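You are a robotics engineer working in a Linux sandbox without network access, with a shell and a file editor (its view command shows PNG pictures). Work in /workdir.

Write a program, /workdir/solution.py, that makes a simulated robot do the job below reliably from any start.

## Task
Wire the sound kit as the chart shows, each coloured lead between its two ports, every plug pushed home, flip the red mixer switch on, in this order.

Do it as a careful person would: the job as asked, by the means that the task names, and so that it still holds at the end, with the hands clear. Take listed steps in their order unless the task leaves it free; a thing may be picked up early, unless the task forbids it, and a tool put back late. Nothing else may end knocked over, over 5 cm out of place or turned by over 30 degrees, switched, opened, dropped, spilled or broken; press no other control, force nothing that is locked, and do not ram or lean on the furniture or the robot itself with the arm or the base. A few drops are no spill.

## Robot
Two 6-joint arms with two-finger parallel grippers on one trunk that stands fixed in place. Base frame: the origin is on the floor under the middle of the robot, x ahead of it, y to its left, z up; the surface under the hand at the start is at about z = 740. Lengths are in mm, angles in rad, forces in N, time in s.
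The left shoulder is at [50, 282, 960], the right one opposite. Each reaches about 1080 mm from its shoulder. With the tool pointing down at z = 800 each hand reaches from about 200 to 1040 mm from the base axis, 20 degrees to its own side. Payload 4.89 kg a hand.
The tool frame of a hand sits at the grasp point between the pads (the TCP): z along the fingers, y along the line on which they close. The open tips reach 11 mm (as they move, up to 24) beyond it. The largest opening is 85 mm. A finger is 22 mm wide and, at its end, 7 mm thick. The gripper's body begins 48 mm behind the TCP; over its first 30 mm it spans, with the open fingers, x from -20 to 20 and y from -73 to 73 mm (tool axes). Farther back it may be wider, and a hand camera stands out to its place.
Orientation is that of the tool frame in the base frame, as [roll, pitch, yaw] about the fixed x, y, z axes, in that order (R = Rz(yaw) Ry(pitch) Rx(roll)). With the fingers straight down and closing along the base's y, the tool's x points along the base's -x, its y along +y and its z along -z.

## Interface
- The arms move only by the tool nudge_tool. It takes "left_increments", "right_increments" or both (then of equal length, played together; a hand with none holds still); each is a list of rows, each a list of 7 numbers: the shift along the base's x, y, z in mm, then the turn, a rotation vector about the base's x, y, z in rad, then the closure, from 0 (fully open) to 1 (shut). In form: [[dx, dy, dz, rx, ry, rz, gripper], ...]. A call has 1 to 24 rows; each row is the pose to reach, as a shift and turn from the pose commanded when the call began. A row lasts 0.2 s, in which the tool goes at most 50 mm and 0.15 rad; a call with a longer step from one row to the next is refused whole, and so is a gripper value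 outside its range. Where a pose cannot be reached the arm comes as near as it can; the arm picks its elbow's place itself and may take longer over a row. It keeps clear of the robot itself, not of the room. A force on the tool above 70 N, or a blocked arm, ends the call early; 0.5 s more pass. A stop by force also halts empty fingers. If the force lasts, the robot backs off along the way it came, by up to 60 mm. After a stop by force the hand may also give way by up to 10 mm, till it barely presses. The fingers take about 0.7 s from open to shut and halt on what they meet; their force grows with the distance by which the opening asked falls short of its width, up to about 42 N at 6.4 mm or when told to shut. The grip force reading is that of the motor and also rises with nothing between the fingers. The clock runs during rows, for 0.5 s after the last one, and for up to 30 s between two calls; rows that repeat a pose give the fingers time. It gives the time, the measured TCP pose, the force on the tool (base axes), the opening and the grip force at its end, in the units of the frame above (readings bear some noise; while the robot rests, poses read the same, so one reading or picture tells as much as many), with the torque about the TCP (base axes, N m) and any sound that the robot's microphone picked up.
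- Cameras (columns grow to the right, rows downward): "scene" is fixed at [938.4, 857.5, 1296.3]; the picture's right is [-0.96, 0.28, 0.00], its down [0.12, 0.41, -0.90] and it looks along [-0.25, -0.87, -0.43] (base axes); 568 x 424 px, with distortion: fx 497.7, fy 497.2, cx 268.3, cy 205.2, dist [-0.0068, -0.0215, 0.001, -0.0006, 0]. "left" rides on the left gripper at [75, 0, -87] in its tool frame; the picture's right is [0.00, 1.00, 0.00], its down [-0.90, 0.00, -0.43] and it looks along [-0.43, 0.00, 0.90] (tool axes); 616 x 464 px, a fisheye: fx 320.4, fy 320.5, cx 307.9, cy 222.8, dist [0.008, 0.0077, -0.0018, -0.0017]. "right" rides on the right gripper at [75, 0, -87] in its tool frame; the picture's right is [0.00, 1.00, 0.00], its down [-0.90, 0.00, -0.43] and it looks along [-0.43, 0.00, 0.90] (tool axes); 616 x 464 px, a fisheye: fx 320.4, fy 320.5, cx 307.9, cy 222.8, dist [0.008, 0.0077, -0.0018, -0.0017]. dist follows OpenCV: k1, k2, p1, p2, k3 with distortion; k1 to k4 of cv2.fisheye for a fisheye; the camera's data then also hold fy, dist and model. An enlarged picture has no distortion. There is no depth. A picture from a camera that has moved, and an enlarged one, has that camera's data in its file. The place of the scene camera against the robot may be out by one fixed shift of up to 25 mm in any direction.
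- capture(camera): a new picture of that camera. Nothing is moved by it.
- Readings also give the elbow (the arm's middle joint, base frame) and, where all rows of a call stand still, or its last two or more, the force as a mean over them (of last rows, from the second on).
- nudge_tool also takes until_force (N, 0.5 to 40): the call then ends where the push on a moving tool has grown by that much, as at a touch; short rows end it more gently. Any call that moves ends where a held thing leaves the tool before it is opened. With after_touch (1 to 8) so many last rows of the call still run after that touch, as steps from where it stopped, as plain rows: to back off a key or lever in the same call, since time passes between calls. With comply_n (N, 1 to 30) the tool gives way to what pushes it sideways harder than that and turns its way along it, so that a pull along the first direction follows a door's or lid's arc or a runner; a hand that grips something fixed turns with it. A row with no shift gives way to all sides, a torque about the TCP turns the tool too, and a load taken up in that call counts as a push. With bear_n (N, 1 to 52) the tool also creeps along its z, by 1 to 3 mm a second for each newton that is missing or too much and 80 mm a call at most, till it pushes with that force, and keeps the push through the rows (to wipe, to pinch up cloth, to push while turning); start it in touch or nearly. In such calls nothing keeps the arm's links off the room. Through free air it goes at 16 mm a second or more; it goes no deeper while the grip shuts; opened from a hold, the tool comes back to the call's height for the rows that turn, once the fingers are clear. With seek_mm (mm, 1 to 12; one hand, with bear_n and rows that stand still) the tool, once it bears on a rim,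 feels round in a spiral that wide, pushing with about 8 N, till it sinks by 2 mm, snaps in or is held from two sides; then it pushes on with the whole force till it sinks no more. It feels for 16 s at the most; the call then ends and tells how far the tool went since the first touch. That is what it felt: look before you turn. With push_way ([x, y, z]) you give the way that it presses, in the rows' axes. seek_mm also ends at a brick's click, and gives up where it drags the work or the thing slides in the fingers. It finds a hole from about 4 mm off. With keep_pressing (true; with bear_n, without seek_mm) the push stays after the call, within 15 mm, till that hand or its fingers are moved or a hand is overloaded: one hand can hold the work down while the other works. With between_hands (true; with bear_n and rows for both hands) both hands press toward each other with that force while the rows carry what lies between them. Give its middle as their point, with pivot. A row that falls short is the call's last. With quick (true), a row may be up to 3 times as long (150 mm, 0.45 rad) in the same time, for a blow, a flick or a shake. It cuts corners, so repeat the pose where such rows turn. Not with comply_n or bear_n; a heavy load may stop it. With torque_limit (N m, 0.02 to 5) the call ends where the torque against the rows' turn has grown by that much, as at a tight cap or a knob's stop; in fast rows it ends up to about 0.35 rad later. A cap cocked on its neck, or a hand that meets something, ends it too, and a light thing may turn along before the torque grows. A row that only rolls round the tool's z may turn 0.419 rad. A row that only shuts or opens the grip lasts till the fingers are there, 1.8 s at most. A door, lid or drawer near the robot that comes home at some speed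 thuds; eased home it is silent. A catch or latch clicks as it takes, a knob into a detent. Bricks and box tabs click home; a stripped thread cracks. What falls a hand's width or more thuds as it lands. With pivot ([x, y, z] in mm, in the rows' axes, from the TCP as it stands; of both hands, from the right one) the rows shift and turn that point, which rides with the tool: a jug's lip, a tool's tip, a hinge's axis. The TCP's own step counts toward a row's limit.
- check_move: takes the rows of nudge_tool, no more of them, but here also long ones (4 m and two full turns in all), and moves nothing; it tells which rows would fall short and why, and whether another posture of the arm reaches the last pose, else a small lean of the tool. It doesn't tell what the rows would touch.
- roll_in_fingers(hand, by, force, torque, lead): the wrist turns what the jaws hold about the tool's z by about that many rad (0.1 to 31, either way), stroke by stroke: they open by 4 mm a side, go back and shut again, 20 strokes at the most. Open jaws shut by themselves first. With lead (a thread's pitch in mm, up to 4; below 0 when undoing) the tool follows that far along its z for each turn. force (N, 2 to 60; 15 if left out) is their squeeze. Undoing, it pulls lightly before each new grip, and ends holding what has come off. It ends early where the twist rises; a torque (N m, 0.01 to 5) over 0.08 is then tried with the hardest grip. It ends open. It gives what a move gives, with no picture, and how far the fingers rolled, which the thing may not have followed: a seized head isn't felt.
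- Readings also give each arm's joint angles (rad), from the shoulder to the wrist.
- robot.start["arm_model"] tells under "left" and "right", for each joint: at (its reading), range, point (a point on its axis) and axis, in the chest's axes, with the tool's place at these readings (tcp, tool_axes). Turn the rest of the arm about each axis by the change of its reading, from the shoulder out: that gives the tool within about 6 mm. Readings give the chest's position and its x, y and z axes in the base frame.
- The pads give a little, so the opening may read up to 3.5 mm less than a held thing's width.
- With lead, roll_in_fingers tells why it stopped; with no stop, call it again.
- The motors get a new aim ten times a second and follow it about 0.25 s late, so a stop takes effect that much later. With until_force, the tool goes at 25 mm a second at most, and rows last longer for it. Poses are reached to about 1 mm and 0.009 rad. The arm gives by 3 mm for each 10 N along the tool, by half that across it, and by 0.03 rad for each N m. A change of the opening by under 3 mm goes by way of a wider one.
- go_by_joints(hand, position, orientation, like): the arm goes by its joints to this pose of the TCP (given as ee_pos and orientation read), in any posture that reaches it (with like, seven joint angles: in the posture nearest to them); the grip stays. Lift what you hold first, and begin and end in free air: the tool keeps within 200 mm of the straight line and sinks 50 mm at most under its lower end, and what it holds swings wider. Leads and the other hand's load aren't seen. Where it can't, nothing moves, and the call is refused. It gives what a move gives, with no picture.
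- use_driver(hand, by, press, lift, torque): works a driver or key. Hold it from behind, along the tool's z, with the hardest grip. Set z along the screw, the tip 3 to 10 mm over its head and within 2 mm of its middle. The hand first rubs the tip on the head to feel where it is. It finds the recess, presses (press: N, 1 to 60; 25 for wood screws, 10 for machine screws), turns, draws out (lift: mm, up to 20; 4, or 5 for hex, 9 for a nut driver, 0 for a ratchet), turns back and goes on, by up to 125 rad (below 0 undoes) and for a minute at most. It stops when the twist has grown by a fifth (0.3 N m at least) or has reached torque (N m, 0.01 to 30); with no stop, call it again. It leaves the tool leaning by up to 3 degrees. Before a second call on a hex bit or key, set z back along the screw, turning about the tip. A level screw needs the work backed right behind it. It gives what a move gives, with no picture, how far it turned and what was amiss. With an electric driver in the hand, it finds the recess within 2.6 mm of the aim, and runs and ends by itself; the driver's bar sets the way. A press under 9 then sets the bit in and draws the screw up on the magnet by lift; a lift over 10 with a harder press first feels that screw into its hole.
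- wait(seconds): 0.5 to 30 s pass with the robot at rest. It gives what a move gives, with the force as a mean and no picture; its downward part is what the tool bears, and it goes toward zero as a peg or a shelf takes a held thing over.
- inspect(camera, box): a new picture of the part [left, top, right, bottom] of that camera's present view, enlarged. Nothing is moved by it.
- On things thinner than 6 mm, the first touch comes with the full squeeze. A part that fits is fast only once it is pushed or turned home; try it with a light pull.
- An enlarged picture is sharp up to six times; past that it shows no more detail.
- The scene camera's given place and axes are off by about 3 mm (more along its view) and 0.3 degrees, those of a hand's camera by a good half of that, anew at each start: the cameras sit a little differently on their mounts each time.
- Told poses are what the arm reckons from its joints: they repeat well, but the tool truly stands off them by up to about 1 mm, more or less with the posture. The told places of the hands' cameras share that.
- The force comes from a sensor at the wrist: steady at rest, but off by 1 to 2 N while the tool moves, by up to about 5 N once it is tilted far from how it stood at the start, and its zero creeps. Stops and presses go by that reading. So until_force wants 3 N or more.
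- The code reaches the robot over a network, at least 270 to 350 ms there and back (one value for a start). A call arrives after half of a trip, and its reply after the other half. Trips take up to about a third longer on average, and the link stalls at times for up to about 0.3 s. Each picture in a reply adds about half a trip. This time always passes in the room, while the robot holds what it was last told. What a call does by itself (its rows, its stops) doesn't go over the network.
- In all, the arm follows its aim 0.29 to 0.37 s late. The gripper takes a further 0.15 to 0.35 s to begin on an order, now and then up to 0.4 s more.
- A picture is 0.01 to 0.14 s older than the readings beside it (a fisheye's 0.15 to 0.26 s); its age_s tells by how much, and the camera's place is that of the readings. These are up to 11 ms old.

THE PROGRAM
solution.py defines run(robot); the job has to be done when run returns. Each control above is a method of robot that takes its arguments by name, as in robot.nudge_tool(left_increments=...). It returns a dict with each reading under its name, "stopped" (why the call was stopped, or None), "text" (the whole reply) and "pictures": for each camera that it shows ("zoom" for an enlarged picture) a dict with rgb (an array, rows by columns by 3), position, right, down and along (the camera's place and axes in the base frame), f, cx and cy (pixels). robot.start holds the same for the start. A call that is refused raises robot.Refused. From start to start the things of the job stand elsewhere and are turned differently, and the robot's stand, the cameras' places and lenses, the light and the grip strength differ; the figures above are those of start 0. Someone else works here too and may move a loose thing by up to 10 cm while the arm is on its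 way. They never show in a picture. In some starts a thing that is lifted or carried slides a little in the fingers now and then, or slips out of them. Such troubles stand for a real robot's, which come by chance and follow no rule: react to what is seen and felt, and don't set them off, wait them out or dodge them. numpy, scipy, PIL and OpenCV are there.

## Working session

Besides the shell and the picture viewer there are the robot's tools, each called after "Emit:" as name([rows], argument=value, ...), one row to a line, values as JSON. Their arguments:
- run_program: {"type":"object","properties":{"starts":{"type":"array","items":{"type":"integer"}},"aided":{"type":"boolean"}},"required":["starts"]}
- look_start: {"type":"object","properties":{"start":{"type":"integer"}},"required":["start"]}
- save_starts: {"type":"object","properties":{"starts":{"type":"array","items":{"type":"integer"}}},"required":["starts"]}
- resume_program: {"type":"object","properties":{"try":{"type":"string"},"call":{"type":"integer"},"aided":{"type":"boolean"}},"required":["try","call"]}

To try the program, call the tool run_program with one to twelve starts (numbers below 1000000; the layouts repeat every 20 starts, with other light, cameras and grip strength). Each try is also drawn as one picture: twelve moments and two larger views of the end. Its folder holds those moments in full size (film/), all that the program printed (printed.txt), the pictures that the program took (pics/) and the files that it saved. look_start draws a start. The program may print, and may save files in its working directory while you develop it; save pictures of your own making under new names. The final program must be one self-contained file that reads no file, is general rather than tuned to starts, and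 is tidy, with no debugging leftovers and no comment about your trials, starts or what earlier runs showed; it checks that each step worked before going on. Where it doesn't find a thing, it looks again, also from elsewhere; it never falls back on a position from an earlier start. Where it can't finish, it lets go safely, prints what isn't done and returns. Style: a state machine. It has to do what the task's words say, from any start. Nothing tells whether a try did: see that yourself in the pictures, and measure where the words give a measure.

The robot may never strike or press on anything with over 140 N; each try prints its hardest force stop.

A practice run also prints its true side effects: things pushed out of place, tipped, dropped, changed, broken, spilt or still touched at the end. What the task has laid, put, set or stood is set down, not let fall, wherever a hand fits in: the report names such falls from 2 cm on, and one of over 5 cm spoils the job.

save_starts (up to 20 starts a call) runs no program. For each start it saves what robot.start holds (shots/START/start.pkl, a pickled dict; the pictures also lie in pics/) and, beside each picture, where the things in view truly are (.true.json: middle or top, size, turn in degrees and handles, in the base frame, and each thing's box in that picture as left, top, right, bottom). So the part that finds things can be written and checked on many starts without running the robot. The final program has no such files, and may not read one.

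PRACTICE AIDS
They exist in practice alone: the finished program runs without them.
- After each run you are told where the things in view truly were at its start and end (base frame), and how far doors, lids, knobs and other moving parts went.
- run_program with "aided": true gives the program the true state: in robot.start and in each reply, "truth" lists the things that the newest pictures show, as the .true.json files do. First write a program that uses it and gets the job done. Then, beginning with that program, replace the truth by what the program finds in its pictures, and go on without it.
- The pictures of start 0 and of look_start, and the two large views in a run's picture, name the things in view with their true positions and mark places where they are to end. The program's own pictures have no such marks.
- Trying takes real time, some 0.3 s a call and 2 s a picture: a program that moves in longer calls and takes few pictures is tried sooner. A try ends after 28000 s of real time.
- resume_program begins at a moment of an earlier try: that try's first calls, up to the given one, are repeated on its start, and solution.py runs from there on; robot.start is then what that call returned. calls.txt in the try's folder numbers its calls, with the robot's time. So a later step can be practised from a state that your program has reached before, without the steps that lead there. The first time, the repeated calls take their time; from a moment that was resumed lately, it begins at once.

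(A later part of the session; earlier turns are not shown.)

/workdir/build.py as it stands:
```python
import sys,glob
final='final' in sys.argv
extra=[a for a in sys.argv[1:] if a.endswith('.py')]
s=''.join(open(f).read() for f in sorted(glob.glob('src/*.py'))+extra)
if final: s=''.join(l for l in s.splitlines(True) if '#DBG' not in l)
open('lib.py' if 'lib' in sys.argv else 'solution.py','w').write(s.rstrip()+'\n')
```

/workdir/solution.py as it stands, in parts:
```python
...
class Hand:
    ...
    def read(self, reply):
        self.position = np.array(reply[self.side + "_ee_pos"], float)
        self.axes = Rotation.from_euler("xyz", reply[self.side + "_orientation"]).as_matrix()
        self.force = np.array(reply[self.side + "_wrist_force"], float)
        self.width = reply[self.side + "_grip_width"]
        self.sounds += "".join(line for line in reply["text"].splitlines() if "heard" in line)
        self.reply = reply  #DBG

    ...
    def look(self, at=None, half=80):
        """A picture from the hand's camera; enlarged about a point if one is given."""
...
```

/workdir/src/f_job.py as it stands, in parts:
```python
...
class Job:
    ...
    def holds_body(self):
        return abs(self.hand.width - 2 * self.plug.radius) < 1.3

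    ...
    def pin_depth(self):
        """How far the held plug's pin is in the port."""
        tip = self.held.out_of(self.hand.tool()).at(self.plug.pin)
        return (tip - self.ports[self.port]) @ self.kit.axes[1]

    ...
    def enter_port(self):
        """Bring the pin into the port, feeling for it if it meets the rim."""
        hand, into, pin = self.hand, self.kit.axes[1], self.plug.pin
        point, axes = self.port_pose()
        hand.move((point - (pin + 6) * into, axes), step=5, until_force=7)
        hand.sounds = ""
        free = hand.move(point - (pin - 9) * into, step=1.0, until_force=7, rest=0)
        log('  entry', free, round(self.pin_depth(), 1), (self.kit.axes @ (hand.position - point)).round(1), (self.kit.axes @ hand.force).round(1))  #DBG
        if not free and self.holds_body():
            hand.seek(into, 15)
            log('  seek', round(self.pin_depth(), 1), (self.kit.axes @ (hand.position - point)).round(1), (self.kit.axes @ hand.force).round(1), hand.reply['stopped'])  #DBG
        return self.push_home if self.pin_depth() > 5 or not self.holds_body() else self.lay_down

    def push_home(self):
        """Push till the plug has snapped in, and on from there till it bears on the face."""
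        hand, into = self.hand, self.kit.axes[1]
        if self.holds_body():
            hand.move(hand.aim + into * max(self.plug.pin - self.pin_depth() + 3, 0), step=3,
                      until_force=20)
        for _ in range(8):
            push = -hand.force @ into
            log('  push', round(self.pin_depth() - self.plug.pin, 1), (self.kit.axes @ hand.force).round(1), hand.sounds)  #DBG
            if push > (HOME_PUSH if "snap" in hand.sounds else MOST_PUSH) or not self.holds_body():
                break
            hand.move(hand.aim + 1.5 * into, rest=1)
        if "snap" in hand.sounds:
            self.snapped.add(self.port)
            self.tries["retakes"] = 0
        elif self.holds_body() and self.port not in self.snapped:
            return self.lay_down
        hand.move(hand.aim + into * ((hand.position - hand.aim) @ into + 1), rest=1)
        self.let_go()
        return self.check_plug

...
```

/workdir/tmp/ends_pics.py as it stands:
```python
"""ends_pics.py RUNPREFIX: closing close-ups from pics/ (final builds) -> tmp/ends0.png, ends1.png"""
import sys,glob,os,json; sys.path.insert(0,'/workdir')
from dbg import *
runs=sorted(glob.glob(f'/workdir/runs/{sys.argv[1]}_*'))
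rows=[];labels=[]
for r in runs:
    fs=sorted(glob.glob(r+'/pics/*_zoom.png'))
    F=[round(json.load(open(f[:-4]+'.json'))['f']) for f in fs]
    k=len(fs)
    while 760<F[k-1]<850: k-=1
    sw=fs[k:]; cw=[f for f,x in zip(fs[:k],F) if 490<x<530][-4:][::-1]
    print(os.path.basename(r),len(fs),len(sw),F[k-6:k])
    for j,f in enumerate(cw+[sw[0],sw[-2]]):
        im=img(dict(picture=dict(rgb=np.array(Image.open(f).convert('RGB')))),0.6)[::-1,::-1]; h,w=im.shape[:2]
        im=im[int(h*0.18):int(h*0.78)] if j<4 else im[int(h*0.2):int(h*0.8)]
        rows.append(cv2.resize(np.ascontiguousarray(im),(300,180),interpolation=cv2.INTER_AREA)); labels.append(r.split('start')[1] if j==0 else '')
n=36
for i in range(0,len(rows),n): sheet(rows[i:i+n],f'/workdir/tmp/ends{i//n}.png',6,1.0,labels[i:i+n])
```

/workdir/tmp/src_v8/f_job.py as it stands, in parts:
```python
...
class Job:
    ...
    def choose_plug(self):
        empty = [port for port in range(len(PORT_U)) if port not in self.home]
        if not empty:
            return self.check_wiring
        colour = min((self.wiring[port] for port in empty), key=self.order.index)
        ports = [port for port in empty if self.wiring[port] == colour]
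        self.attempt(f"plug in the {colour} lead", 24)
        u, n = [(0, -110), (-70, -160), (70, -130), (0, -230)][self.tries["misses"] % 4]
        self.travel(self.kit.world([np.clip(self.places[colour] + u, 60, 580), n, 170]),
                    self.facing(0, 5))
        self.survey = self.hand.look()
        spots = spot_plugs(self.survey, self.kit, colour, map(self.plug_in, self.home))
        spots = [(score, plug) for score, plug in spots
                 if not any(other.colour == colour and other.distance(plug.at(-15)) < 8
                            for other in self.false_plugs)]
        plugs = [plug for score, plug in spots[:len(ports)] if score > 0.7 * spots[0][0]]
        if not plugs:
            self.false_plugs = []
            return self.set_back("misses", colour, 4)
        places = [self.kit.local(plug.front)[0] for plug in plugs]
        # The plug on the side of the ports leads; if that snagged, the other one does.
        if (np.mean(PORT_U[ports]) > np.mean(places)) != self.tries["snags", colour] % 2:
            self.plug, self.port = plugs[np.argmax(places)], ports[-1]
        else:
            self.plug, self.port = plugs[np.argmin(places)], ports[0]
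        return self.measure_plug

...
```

```bash
cd /workdir && python3 - <<'E'
def sub(f,a,b):
    s=open(f).read(); assert s.count(a)==1,(f,a,s.count(a)); open(f,'w').write(s.replace(a,b))
sub('src/f_job.py','''        return self.push_home if self.pin_depth() > 5 or not self.holds_body() else self.lay_down
''','''        # The arm gives way, so a pin that bears on the face seems a few mm deep.
        entered = free or self.pin_depth() > 8
        return self.push_home if entered or not self.holds_body() else self.lay_down
''')
sub('src/f_job.py','''                      until_force=20)
''','''                      until_force=float(np.clip(20 + hand.force @ into, 8, 20)))
''')
E
grep -n -A14 -E "seek (10\.5|16\.5) " runs/0[2-4]*/log.txt | cut -c1-150 | grep -v spot; python3 build.py final; cp solution.py tmp/final_v10.py; awk 'length>100' solution.py | wc -l; grep -n -i -E "DBG|log\(|pickle|PICS|truth|open\(" solution.py; python3 -m pyflakes solution.py 2>&1 | head; wc -l solution.py; sed -n '/^# -* the job/,$p' solution.py
```

```text
runs/022_start5/log.txt:55:  seek 10.5 [ 7.  -2.9 -2.1] [ 0.1 -0.6  1.1] stopped in row 3 (left hand): it sank and bears again, or is held from two si
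runs/022_start5/log.txt-56-145 push_home 10 20 58
runs/022_start5/log.txt-57-  push -3.2 [ 0.3 -0.7 -0.4] 
runs/022_start5/log.txt-58-  push -3.1 [ 0.  -5.6  0.8] 
runs/022_start5/log.txt-59-  push -3.1 [ -0.  -13.2   1.9] 
runs/022_start5/log.txt-60-  push -3.0 [  1.1 -16.1   4.4] 
runs/022_start5/log.txt-61-  push -2.7 [  0.1 -18.5   3.4] 
runs/022_start5/log.txt-62-  push -1.9 [ -0.3 -21.9   5.5] 
runs/022_start5/log.txt-63-  push -1.5 [  0.4 -23.2   5. ] 
runs/022_start5/log.txt-64-156 lay_down 10 20 65
runs/022_start5/log.txt-65-  LAG [-0.2 -0.4  2. ]
runs/022_start5/log.txt-66-166 follow_kit 10 20 69
runs/022_start5/log.txt-67-  kit moved 0.9
runs/022_start5/log.txt-68-170 choose_plug 10 21 72
--
runs/040_start143/log.txt:118:  seek 16.5 [ -1.9 -11.   -2.6] [ 0.3 -2.   0.5] stopped in row 3 (left hand): it sank and bears again, or is held from 
runs/040_start143/log.txt-119-296 push_home 8 42 121
runs/040_start143/log.txt-120-  push -8.5 [ 0.6 -1.5 -2.4] 
runs/040_start143/log.txt-121-  push -8.5 [ 0.4 -5.3 -3.8] 
runs/040_start143/log.txt-122-  push -8.4 [ 0.4 -9.2 -2.6] 
runs/040_start143/log.txt-123-  push -8.5 [  0.7 -14.1  -2.3] 
runs/040_start143/log.txt-124-  push -8.4 [  2.2 -16.4  -1.7] 
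runs/040_start143/log.txt-125-  push -8.2 [  2.4 -20.8  -0.9] 
runs/040_start143/log.txt-126-  push -5.0 [  0.7 -17.2  -2.5] 
runs/040_start143/log.txt-127-  push -3.3 [  0.6 -16.9  -2.7] 
runs/040_start143/log.txt-128-310 lay_down 8 42 130
runs/040_start143/log.txt-129-  LAG [-0.7  0.4  1.9]
runs/040_start143/log.txt-130-321 follow_kit 8 42 134
runs/040_start143/log.txt-131-  match 20 10
runs/040_start143/log.txt-132-  kit moved 0.9
0
python3.13: No module named pyflakes
1172 solution.py
# ---------------------------------------------------------------- the job

TILT = 20.0                     # lean of the fingers, which keeps the gripper off the devices
GRIP_BACK = 26.0                # from a plug's front back to the TCP
CARRY_HEIGHT, SAFE_HEIGHT = 54.0, 130.0
HELD_TILTS = 5.0, 35.0          # leans of the fingers with which a plug can go in
MOST_PULL = 10.0                # N on a lead; much more would drag the kit along
HOME_PUSH = 14.5                # N on a plug, well over its friction in the port
MOST_PUSH = 22.0                # N on a plug; much more would shift the kit
HOME_GAP = 1.3                  # the most that a plug which is home seems to stand off the face
SWEEP = 7                       # looks in one search for a plug
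PARKED = np.array([330.0, -480.0, 1120.0])
LOOKOUTS = np.array([[500.0, 50.0, 1180.0], [700.0, 200.0, 1150.0], [600.0, -100.0, 1150.0]])


class GiveUp(Exception):
    pass


class Job:
    """The state machine: each state does one step, checks it and gives the next state."""

    def __init__(self, robot):
        self.robot, self.hand, self.tries = robot, Hand(robot, "left"), collections.Counter()
        self.overviews = [View(robot.start["pictures"][camera])
                          for camera in ("scene", "right", "left")]
        self.kit = self.ports = self.wiring = None
        self.places, self.order, self.false_plugs = {}, [], []
        self.port = self.plug = self.survey = self.clutter = self.held = None
        self.home, self.snapped, self.checked, self.switched_on = set(), set(), set(), False

    def run(self):
        state, ending = self.park_right_hand, False
        while state:
            try:
                state = state()
            except (GiveUp, ValueError, self.robot.Refused) as trouble:
                print("Stopped:", trouble)
                state, ending = None if ending else self.finish, True
        self.tell()

    def tell(self):
        loose = [port + 1 for port in range(len(PORT_U)) if port not in self.home]
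        if loose:
            print("Not done: no plug is home in ports", loose, "(from the left).")
        if not self.switched_on:
            print("Not done: the mixer is not switched on.")
        if self.switched_on and not loose:
            print("All plugs are home and the mixer is on.")

    # ------------------------------------------------------------ helpers

    def attempt(self, what, most):
        """Count a try at something, from 0; give up when the allowed ones are spent."""
        self.tries[what] += 1
        if self.tries[what] > most:
            raise GiveUp("could not " + what)
        return self.tries[what] - 1

    def option(self, what, options):
        """The next way of trying something."""
        return options[self.attempt(what, len(options))]

    def set_back(self, what, colour, patience):
        """Count a setback, so that the next try differs; after many, the other leads go first."""
        self.tries[what] += 1
        if self.tries[what] % patience == 0:
            self.order.sort(key=colour.__eq__)
        return self.follow_kit

    def pass_over(self, plug):
        """Leave what looked like a plug alone for the rest of this search."""
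        self.false_plugs.append(plug)
        return self.set_back("misses", plug.colour, SWEEP)

    def facing(self, yaw=0.0, tilt=TILT):
        return tool_axes(turn(UP * np.radians(yaw)) @ self.kit.axes[1], tilt)

    def height(self, point):
        return point[2] - self.kit.origin[2]

    def above(self, point, height):
        return np.array([*point[:2], self.kit.origin[2] + height])

    def travel(self, to, axes, height=SAFE_HEIGHT):
        """Take the empty hand somewhere, over the top of everything."""
        hand = self.hand
        if self.height(hand.aim) < height - 35:
            hand.move(self.above(hand.aim, height), rest=0)
        path = [self.above(hand.aim, height)] if self.height(hand.aim) < height - 5 else []
        path += [(self.above(to, height), axes)] if self.height(to) < height - 5 else []
        if not hand.move(*path, (to, axes), opening=85.0, step=45, rest=3):
            self.attempt("move the arm freely", 6)

    def grasp_pose(self, plug, tilt):
        """The tool's pose with the pads on the plug's body and the tips just off the ground."""
        point, lean = plug.at(-GRIP_BACK), np.radians(tilt)
        tips = 24 * np.cos(lean) + 11 * np.sin(lean)
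        ground = min(self.height(point) - plug.radius + 2, 0)
        height = max(ground + 1.2, self.height(point) - 9.3) + tips
        return self.above(point, height), tool_axes(plug.way, tilt)

    def take_hold(self):
        """Shut the fingers; True if they hold the plug's body, whose pose in them is noted."""
        self.hand.grip(0)
        held = self.plug.into(self.hand.tool())
        self.held = Plug(held.colour, held.front * [1, 0, 1], held.way * [1, 0, 1])
        return self.holds_body()

    def holds_body(self):
        return abs(self.hand.width - 2 * self.plug.radius) < 1.3

    def let_go(self):
        """Open and back away. Handling one lead may tug at others, so earlier checks lapse."""
        self.hand.grip(2 * self.plug.radius + 11)
        self.held, self.checked = None, set()
        self.hand.move(self.hand.aim - 45 * self.hand.aim_axes[:, 2], step=15, rest=0)

    def held_tilt(self):
        """The lean of the fingers at which the held plug is level."""
        return np.degrees(np.arcsin(self.held.way[2]))

    def look_at_grip(self):
        """A picture of the held plug, and where that should be."""
        view = self.hand.look(self.held.out_of(self.hand.tool()).front, 85)
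        return view, self.held.out_of(view.tool)

    def port_pose(self):
        """The tool's pose at which the held plug is home in its port."""
        axes = self.facing(0, self.held_tilt())
        return self.ports[self.port] - axes @ self.held.front, axes

    def pin_depth(self):
        """How far the held plug's pin is in the port."""
        tip = self.held.out_of(self.hand.tool()).at(self.plug.pin)
        return (tip - self.ports[self.port]) @ self.kit.axes[1]

    def plug_in(self, port):
        return Plug(self.wiring[port], self.ports[port], self.kit.axes[1])

    # ------------------------------------------------------------ states: the kit

    def park_right_hand(self):
        Hand(self.robot, "right").move(PARKED, step=45, rest=0)
        return self.find_board

    def find_board(self):
        lookout = self.option("find the board", [None, *LOOKOUTS])
        if lookout is not None:
            self.hand.move(np.append(self.hand.aim[:2], lookout[2]),
                           (lookout, tool_axes(lookout, 0)), step=45, rest=3)
            self.overviews = [*self.overviews[1:], self.hand.look()]
        self.kit = guess_kit(self.overviews)
        return self.find_ports if self.kit else self.find_board

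    def find_ports(self):
        attempt = self.attempt("find the ports", 12)
        self.travel(self.kit.world([(291, 220, 360)[attempt % 3], -130, 200]), self.facing())
        self.hand.wood = wood_tint(self.hand.look(), self.kit)
        kit = match_ports(self.hand.look(), self.kit)
        if kit is None:
            return self.find_board if attempt % 3 == 2 else self.find_ports
        self.kit = kit
        return self.measure_kit

    def measure_kit(self):
        hand, shift = self.hand, self.option("measure the kit", (0, 25, -25))
        views = [hand.look()]
        for u, n, yaw, tilt in [(545, -90, -30, 20), (430, -90, 35, 20), (330, -110, 0, 0),
                                (250, -70, 0, 45), (140, -100, -30, 25), (25, -90, 25, 20)]:
            self.travel(self.kit.world([u + shift + 72 * np.tan(np.radians(yaw)), n, SAFE_HEIGHT]),
                        self.facing(yaw, tilt))
            views.append(hand.look(self.kit.world([u, 0, PORT_HEIGHT]), 130))
        fit = adjust_kit(views, self.kit)
        if fit is None:
            return self.find_ports
        hand.mount_error, self.kit, self.ports = fit
        self.places = {colour: lead_place(views[0], self.kit, colour) for colour in TINT}
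        return self.read_chart

    def read_chart(self):
        place = self.option("read the chart", [(290, -100, 300), (250, -130, 250), (330, -60, 330),
                                               (290, -160, 340)])
        self.travel(self.kit.world(place), self.facing(0, 65))
        self.wiring = read_chart(self.hand.look(self.kit.world([290, 230, 160]), 150), self.kit)
        if self.wiring is None:
            return self.read_chart

        def turn_of(colour):
            """Each lead moves into room that those before it have left."""
            goal = np.mean([u for u, c in zip(PORT_U, self.wiring) if c == colour])
            return -goal if goal > self.places[colour] else goal

        self.order = sorted(TINT, key=turn_of)
        return self.choose_plug

    def follow_kit(self):
        """After a surprise, see whether the whole kit has been moved."""
        self.travel(self.kit.world([291, -130, 200]), self.facing())
        kit = match_ports(self.hand.look(), self.kit)
        if kit is not None:
            kit.origin[2] = self.kit.origin[2]
            ports = kit.world(self.kit.local(self.ports))
            if np.linalg.norm(ports - self.ports, axis=1).max() > 8:
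                self.kit, self.ports = kit, ports
        return self.choose_plug

    # ------------------------------------------------------------ states: one plug

    def choose_plug(self):
        empty = [port for port in range(len(PORT_U)) if port not in self.home]
        if not empty:
            return self.check_wiring
        colour = min((self.wiring[port] for port in empty), key=self.order.index)
        ports = [port for port in empty if self.wiring[port] == colour]
        self.attempt(f"plug in the {colour} lead", 30)
        near, misses = self.places[colour], self.tries["misses"] % SWEEP
        u, n = [(near, -110), (near - 70, -160), (near + 70, -130), (near, -230),
                (80, -110), (290, -110), (500, -110)][misses]
        self.travel(self.kit.world([np.clip(u, 60, 580), n, 170]), self.facing(0, 5))
        self.survey, self.false_plugs = self.hand.look(), self.false_plugs if misses else []
        spots = spot_plugs(self.survey, self.kit, colour, map(self.plug_in, self.home))
        spots = [(score, plug) for score, plug in spots
                 if not any(other.colour == colour and other.distance(plug.at(-15)) < 8
                            for other in self.false_plugs)]
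        plugs = [plug for score, plug in spots[:1 if misses else len(ports)]
                 if score > 0.7 * spots[0][0]]
        if not plugs:
            return self.set_back("misses", colour, SWEEP)
        places = [self.kit.local(plug.front)[0] for plug in plugs]
        # The plug on the side of the ports leads; if that snagged, the other one does.
        if (np.mean(PORT_U[ports]) > np.mean(places)) != self.tries["snags", colour] % 2:
            self.plug, self.port = plugs[np.argmax(places)], ports[-1]
        else:
            self.plug, self.port = plugs[np.argmin(places)], ports[0]
        return self.measure_plug

    def measure_plug(self):
        plug, views = self.plug, []
        right, ahead, _ = self.kit.axes @ plug.way
        yaw = np.clip(np.degrees(np.arctan2(-right, ahead)), -75, 75)
        frame = Frame(self.above(plug.at(-GRIP_BACK), 0), level_axes(self.facing(yaw)[:, 2]))
        for *place, tilt in [(40, 32, 112, 5), (-45, -85, 102, TILT), (0, 0, 102, TILT)]:
            self.travel(frame.world(place), self.facing(yaw, tilt), 102 if views else SAFE_HEIGHT)
            views.append(self.hand.look(plug.at(-25), 130))
        fits = []
        for lift in (0, -9, 12, 25):
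            front = self.survey.onto_level(plug.front, plug.front[2] + lift)
            fits.append(fit_plug(views, Plug(plug.colour, front, plug.way), [5, 5, 4, 0.2, 0.15]))
            if fits[-1][1] > 0.7:
                break
        self.plug, share = max(fits, key=lambda fit: fit[1])
        if share < (0.45 if self.tries["misses"] < SWEEP else 0.35):
            return self.pass_over(plug)
        self.places[plug.colour] = self.kit.local(self.plug.front)[0]
        self.clutter = find_clutter(views, self.plug, self.kit.origin[2])
        return self.grasp

    def grasp(self):
        """Come down where no other lead is in the way, slide along to the body and grip it."""
        hand, plug = self.hand, self.plug
        point, axes = self.grasp_pose(plug, TILT)
        over_devices = self.kit.local(point + axes @ hand.camera.origin)[1] > -45
        if over_devices or not hand.can_reach(point, axes):
            point, axes = self.grasp_pose(plug, 0)
            if not hand.can_reach(point, axes):
                return self.pass_over(plug)
        least_slide = (0, 0, 21, 42)[self.tries["retakes"] % 4]
        slide, opening = plan_landing(plug, self.clutter, point, axes, least_slide)
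        ahead, lift = level_axes(plug.way)[1], 4 * UP
        landing = point - slide * ahead + lift
        hand.move((self.above(landing, 102), axes), landing - 50 * axes[:, 2], opening=opening)
        if not hand.move(landing, point + lift, point, step=5, until_force=8):
            # Something lies beside the body, so take the plug by its boot.
            boot = point - 24 * ahead
            hand.move(hand.aim + lift, boot + lift, boot, step=5, until_force=8)
        gripped = self.take_hold()
        self.tries["misses"] = self.tries["misses"] + 1 if hand.is_empty() else 0
        if not gripped:
            return self.lay_down if hand.is_empty() else self.pull_aside
        crowded = slide or crowding(self.clutter, point, axes, opening)
        return self.pull_aside if crowded and lead_caught(*self.look_at_grip()) else self.carry

    def pull_aside(self):
        """Move a plug that is not cleanly held a little, to where there is more room."""
        hand, (right, ahead, _) = self.hand, level_axes(self.plug.way)
        point, axes = self.grasp_pose(self.plug, TILT)
        shifts = [30 * (np.sin(angle) * right - np.cos(angle) * ahead)
                  for angle in np.radians([0, 45, -45, 90, -90])]
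        shift = min(shifts, key=lambda shift: crowding(self.clutter, point + shift, axes, 27)
                    + 2 * shift @ self.kit.axes[1])
        hand.move(hand.aim + 5 * UP, hand.aim + 5 * UP + shift, step=5, until_force=MOST_PULL)
        return self.lay_down

    def carry(self):
        """Draw the plug out from under other leads and take it before its port."""
        hand, kit, plug = self.hand, self.kit, self.plug
        back = max(covered_length(plug, self.clutter), kit.local(plug.at(plug.pin))[1] + 8, 0)
        clear = hand.aim + 5 * UP * (self.height(plug.front) < 20)
        drawn = clear - back * level_axes(plug.way)[1]
        axes = self.facing(0, np.clip(self.held_tilt(), *HELD_TILTS))
        point = self.ports[self.port] - 62 * kit.axes[1] - axes @ self.held.front
        over = point + (CARRY_HEIGHT - PORT_HEIGHT) * UP
        arrived = hand.move(clear, drawn, np.append(drawn[:2], over[2]), (over, axes), point,
                            step=20, rest=3, until_force=MOST_PULL)
        if arrived and self.holds_body():
            return self.line_up
        if not hand.is_empty():
            self.tries["snags", plug.colour] += 1
            hand.move(hand.aim + np.clip(clear - hand.aim, -20, 20) * [1, 1, 0], step=10)
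        return self.lay_down

    def line_up(self):
        """See how the plug sits in the fingers and where the port is."""
        kit, doubts = self.kit, self.attempt(f"line up at port {self.port + 1}", 9)
        view, expected = self.look_at_grip()
        plug, share = fit_held_plug(view, expected)
        self.held = plug.into(view.tool)
        port = locate_port(view, kit, self.ports[self.port], 0.5)
        if port is not None:
            self.ports[self.port] = port
        room = (self.ports[self.port] - self.port_pose()[0]) @ kit.axes[1]
        sits_well = HELD_TILTS[0] < self.held_tilt() < HELD_TILTS[1] and 21 < room < 36
        sure = share > 0.75 and port is not None
        if sits_well and (sure or doubts % 3 == 2) and not (doubts < 4 and lead_caught(view, plug)):
            return self.enter_port
        return self.lay_down

    def enter_port(self):
        """Bring the pin into the port, feeling for it if it meets the rim."""
        hand, into, pin = self.hand, self.kit.axes[1], self.plug.pin
        point, axes = self.port_pose()
        hand.move((point - (pin + 6) * into, axes), step=5, until_force=7)
        hand.sounds = ""
        free = hand.move(point - (pin - 9) * into, step=1.0, until_force=7, rest=0)
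        if not free and self.holds_body():
            hand.seek(into, 15)
        # The arm gives way, so a pin that bears on the face seems a few mm deep.
        entered = free or self.pin_depth() > 8
        return self.push_home if entered or not self.holds_body() else self.lay_down

    def push_home(self):
        """Push till the plug has snapped in, and on from there till it bears on the face."""
        hand, into = self.hand, self.kit.axes[1]
        if self.holds_body():
            hand.move(hand.aim + into * max(self.plug.pin - self.pin_depth() + 3, 0), step=3,
                      until_force=float(np.clip(20 + hand.force @ into, 8, 20)))
        for _ in range(8):
            push = -hand.force @ into
            if push > (HOME_PUSH if "snap" in hand.sounds else MOST_PUSH) or not self.holds_body():
                break
            hand.move(hand.aim + 1.5 * into, rest=1)
        if "snap" in hand.sounds:
            self.snapped.add(self.port)
            self.tries["retakes"] = 0
        elif self.holds_body() and self.port not in self.snapped:
            return self.lay_down
        hand.move(hand.aim + into * ((hand.position - hand.aim) @ into + 1), rest=1)
        self.let_go()
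        return self.check_plug

    def check_plug(self):
        """Look whether the plug stands against the face; where it is hidden, its snap counts."""
        kit, port, colour = self.kit, self.ports[self.port], self.wiring[self.port]
        self.home.add(self.port)
        for side, height in [(0, 95), (25, 110)]:
            self.travel(self.above(port + [side, -38, 0] @ kit.axes, height), self.facing(), 95)
            view = self.hand.look(port - 15 * kit.axes[1], 70)
            gap, self.plug = gap_to_face(view, kit, port, colour)
            if self.plug and gap < HOME_GAP + self.tries[f"seat plug {self.port + 1}"]:
                return self.choose_plug
        hidden = not self.plug and locate_port(view, kit, port, 0.85) is None
        if hidden and self.port in self.snapped:
            return self.choose_plug
        self.home.discard(self.port)
        if not self.plug or gap > 5:
            self.snapped.discard(self.port)
        self.places[colour] = PORT_U[self.port]
        return self.regrip if self.plug else self.follow_kit

    def regrip(self):
        """Take hold again of a plug that is in its port but not home."""
        hand, plug = self.hand, self.plug
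        self.attempt(f"seat plug {self.port + 1}", 3)
        point, axes = self.grasp_pose(plug, TILT)
        hand.move((point - 45 * axes[:, 2], axes), opening=2 * plug.radius + 11, rest=4)
        hand.move(point, step=5, until_force=8)
        hand.sounds = ""
        self.take_hold()
        return self.push_home

    def lay_down(self):
        """Draw what the fingers hold clear of the ports, set it on the board and let go."""
        hand, kit = self.hand, self.kit
        self.places[self.plug.colour] = kit.local(hand.position)[0]
        if not hand.is_empty():
            back = kit.local(hand.aim)[1] + 85
            if back > 0 and not hand.move(hand.aim - back * kit.axes[1], step=5, until_force=18):
                if self.pin_depth() > 0:
                    self.let_go()
                    return self.check_plug
            hand.move(self.above(hand.aim, 27), step=5, until_force=8)
        self.let_go()
        return self.set_back("retakes", self.plug.colour, 8)

    # ------------------------------------------------------------ states: the end

    def check_wiring(self):
        """Look over all plugs once more; one that seems loose gets a close look."""
        hand, kit = self.hand, self.kit
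        for group in np.arange(len(PORT_U))[::-1].reshape(4, 3).tolist():
            ports = [port for port in group if port not in self.checked]
            if not ports:
                continue
            middle = self.ports[ports].mean(0)
            self.travel(middle + [0, -20, 100] @ kit.axes, self.facing())
            view = hand.look(middle - 15 * kit.axes[1], 150)
            for port in ports:
                self.checked.add(port)
                gap, plug = gap_to_face(view, kit, self.ports[port], self.wiring[port])
                if not plug or gap > HOME_GAP:
                    self.port = port
                    return self.check_plug
        return self.switch_on

    def switch_on(self):
        """Look at the rocker, and press its raised end till it lies the other way."""
        hand, kit, views = self.hand, self.kit, []
        shift = self.option("switch the mixer on", (0, 0, 25, -25, 0))
        for n, z, tilt in [(-70, SAFE_HEIGHT, 45), (40, 160, 15)]:
            self.travel(kit.world([260 + shift, n, z]), self.facing(0, tilt))
            views.append(hand.look(kit.world([260, 45, 85]), 110))
        rocker = find_rocker(views, kit)
        if rocker is None:
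            return self.switch_on
        middle, slope = rocker
        if slope < -0.05:
            self.switched_on = True
            return self.finish
        # Farther out, the fingertips would slide off the rocker's end and tip it back.
        point = middle + [9, 2, 26.3] @ kit.axes
        hand.move((point + 25 * UP, self.facing()), opening=0, rest=6)
        hand.move(point - 6 * UP, step=1.5, until_force=10)
        hand.move(point + 40 * UP)
        return self.switch_on

    def finish(self):
        if self.held is not None:
            self.lay_down()
        if self.kit is not None:
            self.travel(self.kit.world([290, -200, 300]), self.facing())


def run(robot):
    Job(robot).run()
```

```bash
cd /workdir && python3 - <<'E'
def sub(f,a,b):
    s=open(f).read(); assert s.count(a)==1,(f,a,s.count(a)); open(f,'w').write(s.replace(a,b))
sub('src/f_job.py','''        self.survey, self.false_plugs = self.hand.look(), self.false_plugs if misses else []
''','''        self.survey = self.hand.look()
        if not misses:
            self.false_plugs = []
''')
E
python3 build.py final; cp solution.py tmp/final_v10.py; python3 -c "import ast;ast.parse(open('solution.py').read())"; awk 'length>100' solution.py | wc -l; grep -c -i -E "DBG|log\(|pickle|PICS|truth|open\(" solution.py; md5sum solution.py
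```

```text
0
0
88dfefc53c7dedb81e74ae8000e577cc  solution.py
```

Emit:
run_program(starts=[830140,445561,274382,615903,957124,362745,781366,193487,526608,698829])

```text
start 830140: the program ran to its end; ended at 762 s after 330 calls; force stops 0; side effects: none; picture: runs/041_start830140/film.png
truly, at the start (base frame, mm): red lead middle [701.0, 147.0, 752.0]; red plug middle [796.0, 80.0, 756.0], turned -138.0 degrees; red plug middle [757.0, 45.0, 756.0], turned -138.0 degrees; yellow lead middle [867.0, 297.0, 752.0]; yellow plug middle [962.0, 229.0, 756.0], turned -138.0 degrees; yellow plug middle [924.0, 195.0, 756.0], turned -138.0 degrees; blue lead middle [534.0, -2.0, 752.0]; blue plug middle [624.0, -64.0, 755.0], turned -138.0 degrees; blue plug middle [585.0, -99.0, 755.0], turned -138.0 degrees; white lead middle [784.0, 222.0, 752.0]; white plug middle [879.0, 155.0, 756.0], turned -138.0 degrees; white plug middle [841.0, 120.0, 756.0], turned -138.0 degrees; green lead middle [451.0, -78.0, 752.0]; green plug middle [546.0, -145.0, 756.0], turned -138.0 degrees; green plug middle [507.0, -179.0, 756.0], turned -138.0 degrees; orange lead middle [617.0, 72.0, 752.0]
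truly, at the end (base frame, mm): red lead middle [881.0, 216.0, 767.0]; red plug middle [999.0, 173.0, 781.0], turned -138.0 degrees; red plug middle [910.0, 93.0, 781.0], turned -138.0 degrees; yellow lead middle [847.0, 186.0, 765.0]; yellow plug middle [962.0, 139.0, 781.0], turned -138.0 degrees; yellow plug middle [878.0, 64.0, 781.0], turned -138.0 degrees; blue lead middle [712.0, 61.0, 766.0]; blue plug middle [837.0, 38.0, 781.0], turned -138.0 degrees; blue plug middle [721.0, -66.0, 781.0], turned -138.0 degrees; white lead middle [680.0, 31.0, 764.0]; white plug middle [807.0, 0.0, 781.0], turned -138.0 degrees; white plug middle [692.0, -102.0, 781.0], turned -138.0 degrees; green lead middle [639.0, -7.0, 768.0]; green plug middle [776.0, -28.0, 781.0], turned -138.0 degrees; green plug middle [658.0, -133.0, 781.0], turned -138.0 degrees; orange lead middle [516.0, -111.0, 764.0]
All plugs are home and the mixer is on.

start 445561: the program ran to its end; ended at 754 s after 338 calls; force stops 0; side effects: none; picture: runs/041_start445561/film.png
truly, at the start (base frame, mm): red lead middle [698.0, 126.0, 752.0]; red plug middle [796.0, 63.0, 756.0], turned -136.0 degrees; red plug middle [759.0, 27.0, 756.0], turned -136.0 degrees; yellow lead middle [858.0, 283.0, 752.0]; yellow plug middle [956.0, 220.0, 756.0], turned -136.0 degrees; yellow plug middle [919.0, 183.0, 756.0], turned -136.0 degrees; blue lead middle [538.0, -31.0, 752.0]; blue plug middle [630.0, -88.0, 755.0], turned -136.0 degrees; blue plug middle [593.0, -125.0, 755.0], turned -136.0 degrees; white lead middle [778.0, 204.0, 752.0]; white plug middle [876.0, 141.0, 756.0], turned -136.0 degrees; white plug middle [839.0, 105.0, 756.0], turned -136.0 degrees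; green lead middle [458.0, -110.0, 752.0]; green plug middle [556.0, -172.0, 756.0], turned -136.0 degrees; green plug middle [519.0, -209.0, 756.0], turned -136.0 degrees; orange lead middle [618.0, 48.0, 752.0]
truly, at the end (base frame, mm): red lead middle [875.0, 203.0, 766.0]; red plug middle [995.0, 165.0, 781.0], turned -135.0 degrees; red plug middle [909.0, 81.0, 781.0], turned -136.0 degrees; yellow lead middle [843.0, 171.0, 765.0]; yellow plug middle [960.0, 130.0, 781.0], turned -135.0 degrees; yellow plug middle [879.0, 51.0, 781.0], turned -136.0 degrees; blue lead middle [714.0, 40.0, 767.0]; blue plug middle [839.0, 23.0, 781.0], turned -135.0 degrees; blue plug middle [728.0, -86.0, 781.0], turned -136.0 degrees; white lead middle [682.0, 8.0, 764.0]; white plug middle [811.0, -16.0, 781.0], turned -135.0 degrees; white plug middle [701.0, -124.0, 781.0], turned -136.0 degrees; green lead middle [643.0, -30.0, 768.0]; green plug middle [781.0, -45.0, 781.0], turned -136.0 degrees; green plug middle [668.0, -156.0, 781.0], turned -136.0 degrees; orange lead middle [528.0, -136.0, 766.0]
All plugs are home and the mixer is on.

start 274382: the program ran to its end; ended at 765 s after 329 calls; force stops 0; side effects: none; picture: runs/041_start274382/film.png
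truly, at the start (base frame, mm): red lead middle [676.0, 145.0, 752.0]; red plug middle [770.0, 77.0, 756.0], turned -139.0 degrees; red plug middle [731.0, 43.0, 756.0], turned -139.0 degrees; yellow lead middle [845.0, 293.0, 752.0]; yellow plug middle [939.0, 224.0, 756.0], turned -139.0 degrees; yellow plug middle [900.0, 190.0, 756.0], turned -139.0 degrees; blue lead middle [507.0, -2.0, 752.0]; blue plug middle [596.0, -65.0, 755.0], turned -139.0 degrees; blue plug middle [557.0, -99.0, 755.0], turned -139.0 degrees; white lead middle [761.0, 219.0, 752.0]; white plug middle [855.0, 150.0, 756.0], turned -139.0 degrees; white plug middle [816.0, 116.0, 756.0], turned -139.0 degrees; green lead middle [423.0, -76.0, 752.0]; green plug middle [517.0, -144.0, 756.0], turned -139.0 degrees; green plug middle [478.0, -178.0, 756.0], turned -139.0 degrees; orange lead middle [592.0, 72.0, 752.0]
truly, at the end (base frame, mm): red lead middle [857.0, 211.0, 766.0]; red plug middle [975.0, 167.0, 781.0], turned -139.0 degrees; red plug middle [884.0, 88.0, 781.0], turned -139.0 degrees; yellow lead middle [823.0, 182.0, 765.0]; yellow plug middle [937.0, 134.0, 781.0], turned -139.0 degrees; yellow plug middle [852.0, 60.0, 781.0], turned -139.0 degrees; blue lead middle [686.0, 59.0, 766.0]; blue plug middle [811.0, 34.0, 781.0], turned -139.0 degrees; blue plug middle [693.0, -68.0, 781.0], turned -139.0 degrees; white lead middle [653.0, 29.0, 764.0]; white plug middle [780.0, -3.0, 781.0], turned -139.0 degrees; white plug middle [664.0, -104.0, 781.0], turned -139.0 degrees; green lead middle [611.0, -9.0, 768.0]; green plug middle [748.0, -31.0, 781.0], turned -139.0 degrees; green plug middle [629.0, -135.0, 781.0], turned -139.0 degrees; orange lead middle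 [489.0, -109.0, 764.0]
All plugs are home and the mixer is on.

start 615903: the program ran to its end; ended at 737 s after 321 calls; force stops 0; side effects: none; picture: runs/041_start615903/film.png
truly, at the start (base frame, mm): red lead middle [722.0, 254.0, 752.0]; red plug middle [817.0, 186.0, 756.0], turned -138.0 degrees; red plug middle [778.0, 151.0, 756.0], turned -138.0 degrees; yellow lead middle [889.0, 402.0, 752.0]; yellow plug middle [984.0, 335.0, 756.0], turned -138.0 degrees; yellow plug middle [946.0, 300.0, 756.0], turned -138.0 degrees; blue lead middle [555.0, 105.0, 752.0]; blue plug middle [645.0, 43.0, 755.0], turned -138.0 degrees; blue plug middle [606.0, 8.0, 755.0], turned -138.0 degrees; white lead middle [806.0, 328.0, 752.0]; white plug middle [901.0, 260.0, 756.0], turned -138.0 degrees; white plug middle [862.0, 226.0, 756.0], turned -138.0 degrees; green lead middle [472.0, 30.0, 752.0]; green plug middle [566.0, -38.0, 756.0], turned -138.0 degrees; green plug middle [528.0, -72.0, 756.0], turned -138.0 degrees; orange lead middle [639.0, 179.0, 752.0]
truly, at the end (base frame, mm): red lead middle [902.0, 322.0, 767.0]; red plug middle [1020.0, 278.0, 781.0], turned -138.0 degrees; red plug middle [931.0, 198.0, 781.0], turned -138.0 degrees; yellow lead middle [868.0, 292.0, 765.0]; yellow plug middle [983.0, 245.0, 781.0], turned -138.0 degrees; yellow plug middle [899.0, 170.0, 781.0], turned -138.0 degrees; blue lead middle [733.0, 167.0, 767.0]; blue plug middle [858.0, 144.0, 781.0], turned -138.0 degrees; blue plug middle [742.0, 40.0, 781.0], turned -138.0 degrees; white lead middle [701.0, 137.0, 764.0]; white plug middle [828.0, 106.0, 781.0], turned -138.0 degrees; white plug middle [713.0, 4.0, 781.0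], turned -138.0 degrees; green lead middle [660.0, 99.0, 768.0]; green plug middle [796.0, 78.0, 781.0], turned -138.0 degrees; green plug middle [678.0, -27.0, 781.0], turned -138.0 degrees; orange lead middle [536.0, -4.0, 765.0]
All plugs are home and the mixer is on.

start 957124: the program ran to its end; ended at 764 s after 332 calls; force stops 0; side effects: none; picture: runs/041_start957124/film.png
truly, at the start (base frame, mm): red lead middle [677.0, 126.0, 752.0]; red plug middle [779.0, 70.0, 756.0], turned -132.0 degrees; red plug middle [745.0, 31.0, 756.0], turned -132.0 degrees; yellow lead middle [827.0, 293.0, 752.0]; yellow plug middle [929.0, 236.0, 756.0], turned -132.0 degrees; yellow plug middle [894.0, 198.0, 756.0], turned -132.0 degrees; blue lead middle [528.0, -40.0, 752.0]; blue plug middle [624.0, -92.0, 755.0], turned -132.0 degrees; blue plug middle [589.0, -130.0, 755.0], turned -132.0 degrees; white lead middle [752.0, 209.0, 752.0]; white plug middle [854.0, 153.0, 756.0], turned -132.0 degrees; white plug middle [819.0, 114.0, 756.0], turned -132.0 degrees; green lead middle [453.0, -124.0, 752.0]; green plug middle [555.0, -181.0, 756.0], turned -132.0 degrees; green plug middle [520.0, -219.0, 756.0], turned -132.0 degrees; orange lead middle [603.0, 43.0, 752.0]
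truly, at the end (base frame, mm): red lead middle [849.0, 214.0, 767.0]; red plug middle [972.0, 184.0, 781.0], turned -132.0 degrees; red plug middle [891.0, 95.0, 781.0], turned -132.0 degrees; yellow lead middle [819.0, 181.0, 765.0]; yellow plug middle [938.0, 147.0, 781.0], turned -132.0 degrees; yellow plug middle [863.0, 63.0, 781.0], turned -132.0 degrees; blue lead middle [698.0, 42.0, 767.0]; blue plug middle [825.0, 33.0, 781.0], turned -132.0 degrees; blue plug middle [721.0, -83.0, 781.0], turned -132.0 degrees; white lead middle [670.0, 8.0, 764.0]; white plug middle [799.0, -8.0, 781.0], turned -132.0 degrees; white plug middle [696.0, -123.0, 781.0], turned -132.0 degrees; green lead middle [633.0, -34.0, 768.0]; green plug middle [771.0, -40.0, 781.0], turned -132.0 degrees; green plug middle [665.0, -157.0, 781.0], turned -132.0 degrees; orange lead middle [522.0, -149.0, 765.0]
All plugs are home and the mixer is on.

start 362745: the program ran to its end; ended at 793 s after 336 calls; force stops 0; side effects: none; picture: runs/041_start362745/film.png
truly, at the start (base frame, mm): red lead middle [648.0, 178.0, 752.0]; red plug middle [747.0, 116.0, 756.0], turned -134.0 degrees; red plug middle [711.0, 79.0, 756.0], turned -134.0 degrees; yellow lead middle [805.0, 338.0, 752.0]; yellow plug middle [904.0, 277.0, 756.0], turned -134.0 degrees; yellow plug middle [868.0, 240.0, 756.0], turned -134.0 degrees; blue lead middle [491.0, 17.0, 752.0]; blue plug middle [585.0, -38.0, 755.0], turned -134.0 degrees; blue plug middle [549.0, -75.0, 755.0], turned -134.0 degrees; white lead middle [727.0, 257.0, 752.0]; white plug middle [826.0, 197.0, 756.0], turned -134.0 degrees; white plug middle [789.0, 159.0, 756.0], turned -134.0 degrees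; green lead middle [414.0, -63.0, 752.0]; green plug middle [513.0, -124.0, 756.0], turned -134.0 degrees; green plug middle [476.0, -161.0, 756.0], turned -134.0 degrees; orange lead middle [570.0, 97.0, 752.0]
truly, at the end (base frame, mm): red lead middle [823.0, 258.0, 767.0]; red plug middle [944.0, 223.0, 781.0], turned -134.0 degrees; red plug middle [860.0, 137.0, 781.0], turned -134.0 degrees; yellow lead middle [792.0, 226.0, 765.0]; yellow plug middle [909.0, 187.0, 781.0], turned -134.0 degrees; yellow plug middle [831.0, 107.0, 781.0], turned -134.0 degrees; blue lead middle [665.0, 92.0, 767.0]; blue plug middle [792.0, 78.0, 781.0], turned -134.0 degrees; blue plug middle [683.0, -34.0, 781.0], turned -134.0 degrees; white lead middle [635.0, 60.0, 764.0]; white plug middle [764.0, 38.0, 781.0], turned -134.0 degrees; white plug middle [656.0, -72.0, 781.0], turned -134.0 degrees; green lead middle [597.0, 20.0, 768.0]; green plug middle [735.0, 8.0, 781.0], turned -134.0 degrees; green plug middle [624.0, -105.0, 781.0], turned -135.0 degrees; orange lead middle [482.0, -91.0, 765.0]
All plugs are home and the mixer is on.

start 781366: the program ran to its end; ended at 755 s after 337 calls; force stops 0; side effects: none; picture: runs/041_start781366/film.png
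truly, at the start (base frame, mm): red lead middle [689.0, 124.0, 752.0]; red plug middle [788.0, 63.0, 756.0], turned -134.0 degrees; red plug middle [752.0, 26.0, 756.0], turned -134.0 degrees; yellow lead middle [845.0, 285.0, 752.0]; yellow plug middle [944.0, 224.0, 756.0], turned -134.0 degrees; yellow plug middle [908.0, 187.0, 756.0], turned -134.0 degrees; blue lead middle [532.0, -36.0, 752.0]; blue plug middle [626.0, -91.0, 755.0], turned -134.0 degrees; blue plug middle [590.0, -129.0, 755.0], turned -134.0 degrees; white lead middle [767.0, 204.0, 752.0]; white plug middle [866.0, 144.0, 756.0], turned -134.0 degrees; white plug middle [830.0, 106.0, 756.0], turned -134.0 degrees; green lead middle [454.0, -117.0, 752.0]; green plug middle [553.0, -177.0, 756.0], turned -134.0 degrees; green plug middle [517.0, -214.0, 756.0], turned -134.0 degrees; orange lead middle [610.0, 44.0, 752.0]
truly, at the end (base frame, mm): red lead middle [864.0, 205.0, 767.0]; red plug middle [985.0, 170.0, 781.0], turned -134.0 degrees; red plug middle [901.0, 84.0, 781.0], turned -134.0 degrees; yellow lead middle [833.0, 173.0, 765.0]; yellow plug middle [950.0, 134.0, 781.0], turned -134.0 degrees; yellow plug middle [872.0, 54.0, 781.0], turned -134.0 degrees; blue lead middle [706.0, 39.0, 767.0]; blue plug middle [832.0, 25.0, 781.0], turned -134.0 degrees; blue plug middle [724.0, -87.0, 781.0], turned -135.0 degrees; white lead middle [675.0, 6.0, 764.0]; white plug middle [805.0, -15.0, 781.0], turned -134.0 degrees; white plug middle [697.0, -125.0, 781.0], turned -134.0 degrees; green lead middle [638.0, -33.0, 768.0]; green plug middle [775.0, -45.0, 781.0], turned -134.0 degrees; green plug middle [665.0, -158.0, 781.0], turned -134.0 degrees; orange lead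 middle [525.0, -141.0, 766.0]
All plugs are home and the mixer is on.

start 193487: the program ran to its end; ended at 741 s after 329 calls; force stops 0; side effects: none; picture: runs/041_start193487/film.png
truly, at the start (base frame, mm): red lead middle [644.0, 202.0, 752.0]; red plug middle [742.0, 137.0, 756.0], turned -136.0 degrees; red plug middle [704.0, 101.0, 756.0], turned -136.0 degrees; yellow lead middle [806.0, 356.0, 752.0]; yellow plug middle [903.0, 293.0, 756.0], turned -136.0 degrees; yellow plug middle [866.0, 257.0, 756.0], turned -136.0 degrees; blue lead middle [483.0, 46.0, 752.0]; blue plug middle [575.0, -12.0, 755.0], turned -136.0 degrees; blue plug middle [537.0, -48.0, 755.0], turned -136.0 degrees; white lead middle [725.0, 279.0, 752.0]; white plug middle [823.0, 215.0, 756.0], turned -136.0 degrees; white plug middle [785.0, 179.0, 756.0], turned -136.0 degrees; green lead middle [402.0, -32.0, 752.0]; green plug middle [500.0, -96.0, 756.0], turned -136.0 degrees; green plug middle [462.0, -132.0, 756.0], turned -136.0 degrees; orange lead middle [564.0, 124.0, 752.0]
truly, at the end (base frame, mm): red lead middle [821.0, 276.0, 767.0]; red plug middle [941.0, 237.0, 781.0], turned -136.0 degrees; red plug middle [855.0, 154.0, 781.0], turned -136.0 degrees; yellow lead middle [789.0, 245.0, 765.0]; yellow plug middle [905.0, 202.0, 781.0], turned -136.0 degrees; yellow plug middle [825.0, 124.0, 781.0], turned -136.0 degrees; blue lead middle [659.0, 115.0, 766.0]; blue plug middle [784.0, 97.0, 781.0], turned -136.0 degrees; blue plug middle [672.0, -11.0, 781.0], turned -136.0 degrees; white lead middle [627.0, 84.0, 764.0]; white plug middle [755.0, 58.0, 781.0], turned -136.0 degrees; white plug middle [644.0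, -49.0, 781.0], turned -136.0 degrees; green lead middle [587.0, 44.0, 768.0]; green plug middle [725.0, 29.0, 781.0], turned -136.0 degrees; green plug middle [611.0, -81.0, 781.0], turned -136.0 degrees; orange lead middle [469.0, -63.0, 765.0]
All plugs are home and the mixer is on.

start 526608: the program ran to its end; ended at 738 s after 327 calls; force stops 0; side effects: none; picture: runs/041_start526608/film.png
truly, at the start (base frame, mm): red lead middle [648.0, 167.0, 752.0]; red plug middle [752.0, 113.0, 756.0], turned -130.0 degrees; red plug middle [718.0, 74.0, 756.0], turned -130.0 degrees; yellow lead middle [793.0, 338.0, 752.0]; yellow plug middle [897.0, 284.0, 756.0], turned -130.0 degrees; yellow plug middle [863.0, 245.0, 756.0], turned -130.0 degrees; blue lead middle [504.0, -4.0, 752.0]; blue plug middle [601.0, -52.0, 755.0], turned -130.0 degrees; blue plug middle [568.0, -92.0, 755.0], turned -130.0 degrees; white lead middle [721.0, 252.0, 752.0]; white plug middle [824.0, 199.0, 756.0], turned -130.0 degrees; white plug middle [791.0, 159.0, 756.0], turned -130.0 degrees; green lead middle [432.0, -90.0, 752.0]; green plug middle [535.0, -143.0, 756.0], turned -130.0 degrees; green plug middle [501.0, -183.0, 756.0], turned -130.0 degrees; orange lead middle [576.0, 82.0, 752.0]
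truly, at the end (base frame, mm): red lead middle [817.0, 260.0, 767.0]; red plug middle [941.0, 234.0, 781.0], turned -130.0 degrees; red plug middle [863.0, 142.0, 781.0], turned -130.0 degrees; yellow lead middle [788.0, 226.0, 765.0]; yellow plug middle [908.0, 195.0, 781.0], turned -130.0 degrees; yellow plug middle [836.0, 110.0, 781.0], turned -130.0 degrees; blue lead middle [672.0, 83.0, 766.0]; blue plug middle [799.0, 78.0, 781.0], turned -130.0 degrees; blue plug middle [698.0, -41.0, 781.0], turned -131.0 degrees; white lead middle [644.0, 49.0, 764.0]; white plug middle [774.0, 36.0, 781.0], turned -130.0 degrees; white plug middle [674.0, -81.0, 781.0], turned -130.0 degrees; green lead middle [608.0, 6.0, 768.0]; green plug middle [747.0, 4.0, 781.0], turned -130.0 degrees; green plug middle [645.0, -116.0, 781.0], turned -131.0 degrees; orange lead middle [503.0, -111.0, 764.0]
All plugs are home and the mixer is on.

start 698829: the program ran to its end; ended at 744 s after 326 calls; force stops 0; side effects: none; picture: runs/041_start698829/film.png
truly, at the start (base frame, mm): red lead middle [686.0, 209.0, 752.0]; red plug middle [781.0, 142.0, 756.0], turned -138.0 degrees; red plug middle [743.0, 107.0, 756.0], turned -138.0 degrees; yellow lead middle [852.0, 359.0, 752.0]; yellow plug middle [947.0, 293.0, 756.0], turned -138.0 degrees; yellow plug middle [909.0, 258.0, 756.0], turned -138.0 degrees; blue lead middle [520.0, 58.0, 752.0]; blue plug middle [610.0, -3.0, 755.0], turned -138.0 degrees; blue plug middle [572.0, -38.0, 755.0], turned -138.0 degrees; white lead middle [769.0, 284.0, 752.0]; white plug middle [864.0, 217.0, 756.0], turned -138.0 degrees; white plug middle [826.0, 183.0, 756.0], turned -138.0 degrees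; green lead middle [437.0, -17.0, 752.0]; green plug middle [533.0, -84.0, 756.0], turned -138.0 degrees; green plug middle [494.0, -119.0, 756.0], turned -138.0 degrees; orange lead middle [603.0, 133.0, 752.0]
truly, at the end (base frame, mm): red lead middle [865.0, 278.0, 767.0]; red plug middle [984.0, 236.0, 781.0], turned -138.0 degrees; red plug middle [895.0, 155.0, 781.0], turned -138.0 degrees; yellow lead middle [832.0, 248.0, 765.0]; yellow plug middle [947.0, 202.0, 781.0], turned -138.0 degrees; yellow plug middle [864.0, 127.0, 781.0], turned -138.0 degrees; blue lead middle [698.0, 122.0, 766.0]; blue plug middle [823.0, 101.0, 781.0], turned -138.0 degrees; blue plug middle [707.0, -4.0, 781.0], turned -138.0 degrees; white lead middle [665.0, 92.0, 764.0]; white plug middle [793.0, 62.0, 781.0], turned -138.0 degrees; white plug middle [679.0, -41.0, 781.0], turned -138.0 degrees; green lead middle [624.0, 54.0, 769.0]; green plug middle [762.0, 34.0, 781.0], turned -138.0 degrees; green plug middle [645.0, -72.0, 781.0], turned -138.0 degrees; orange lead middle [505.0, -48.0, 765.0]
All plugs are home and the mixer is on.
```

```bash
cd /workdir && python3 tmp/ends_pics.py 041 && cp tmp/ends0.png tmp/e41a.png && cp tmp/ends1.png tmp/e41b.png
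```

```text
041_start193487 76 4 [1039, 1364, 513, 512, 511, 512]
041_start274382 76 4 [1040, 1364, 513, 513, 512, 512]
041_start362745 76 4 [1041, 1365, 509, 509, 508, 509]
041_start445561 76 4 [1038, 1365, 509, 511, 510, 510]
041_start526608 76 4 [1040, 1364, 511, 512, 511, 511]
041_start615903 76 4 [1037, 1364, 512, 513, 513, 513]
041_start698829 76 4 [1041, 1364, 511, 512, 512, 513]
041_start781366 76 4 [1040, 1366, 510, 510, 509, 510]
041_start830140 76 4 [1040, 1362, 512, 512, 513, 511]
041_start957124 76 4 [1040, 1365, 512, 511, 511, 512]
```

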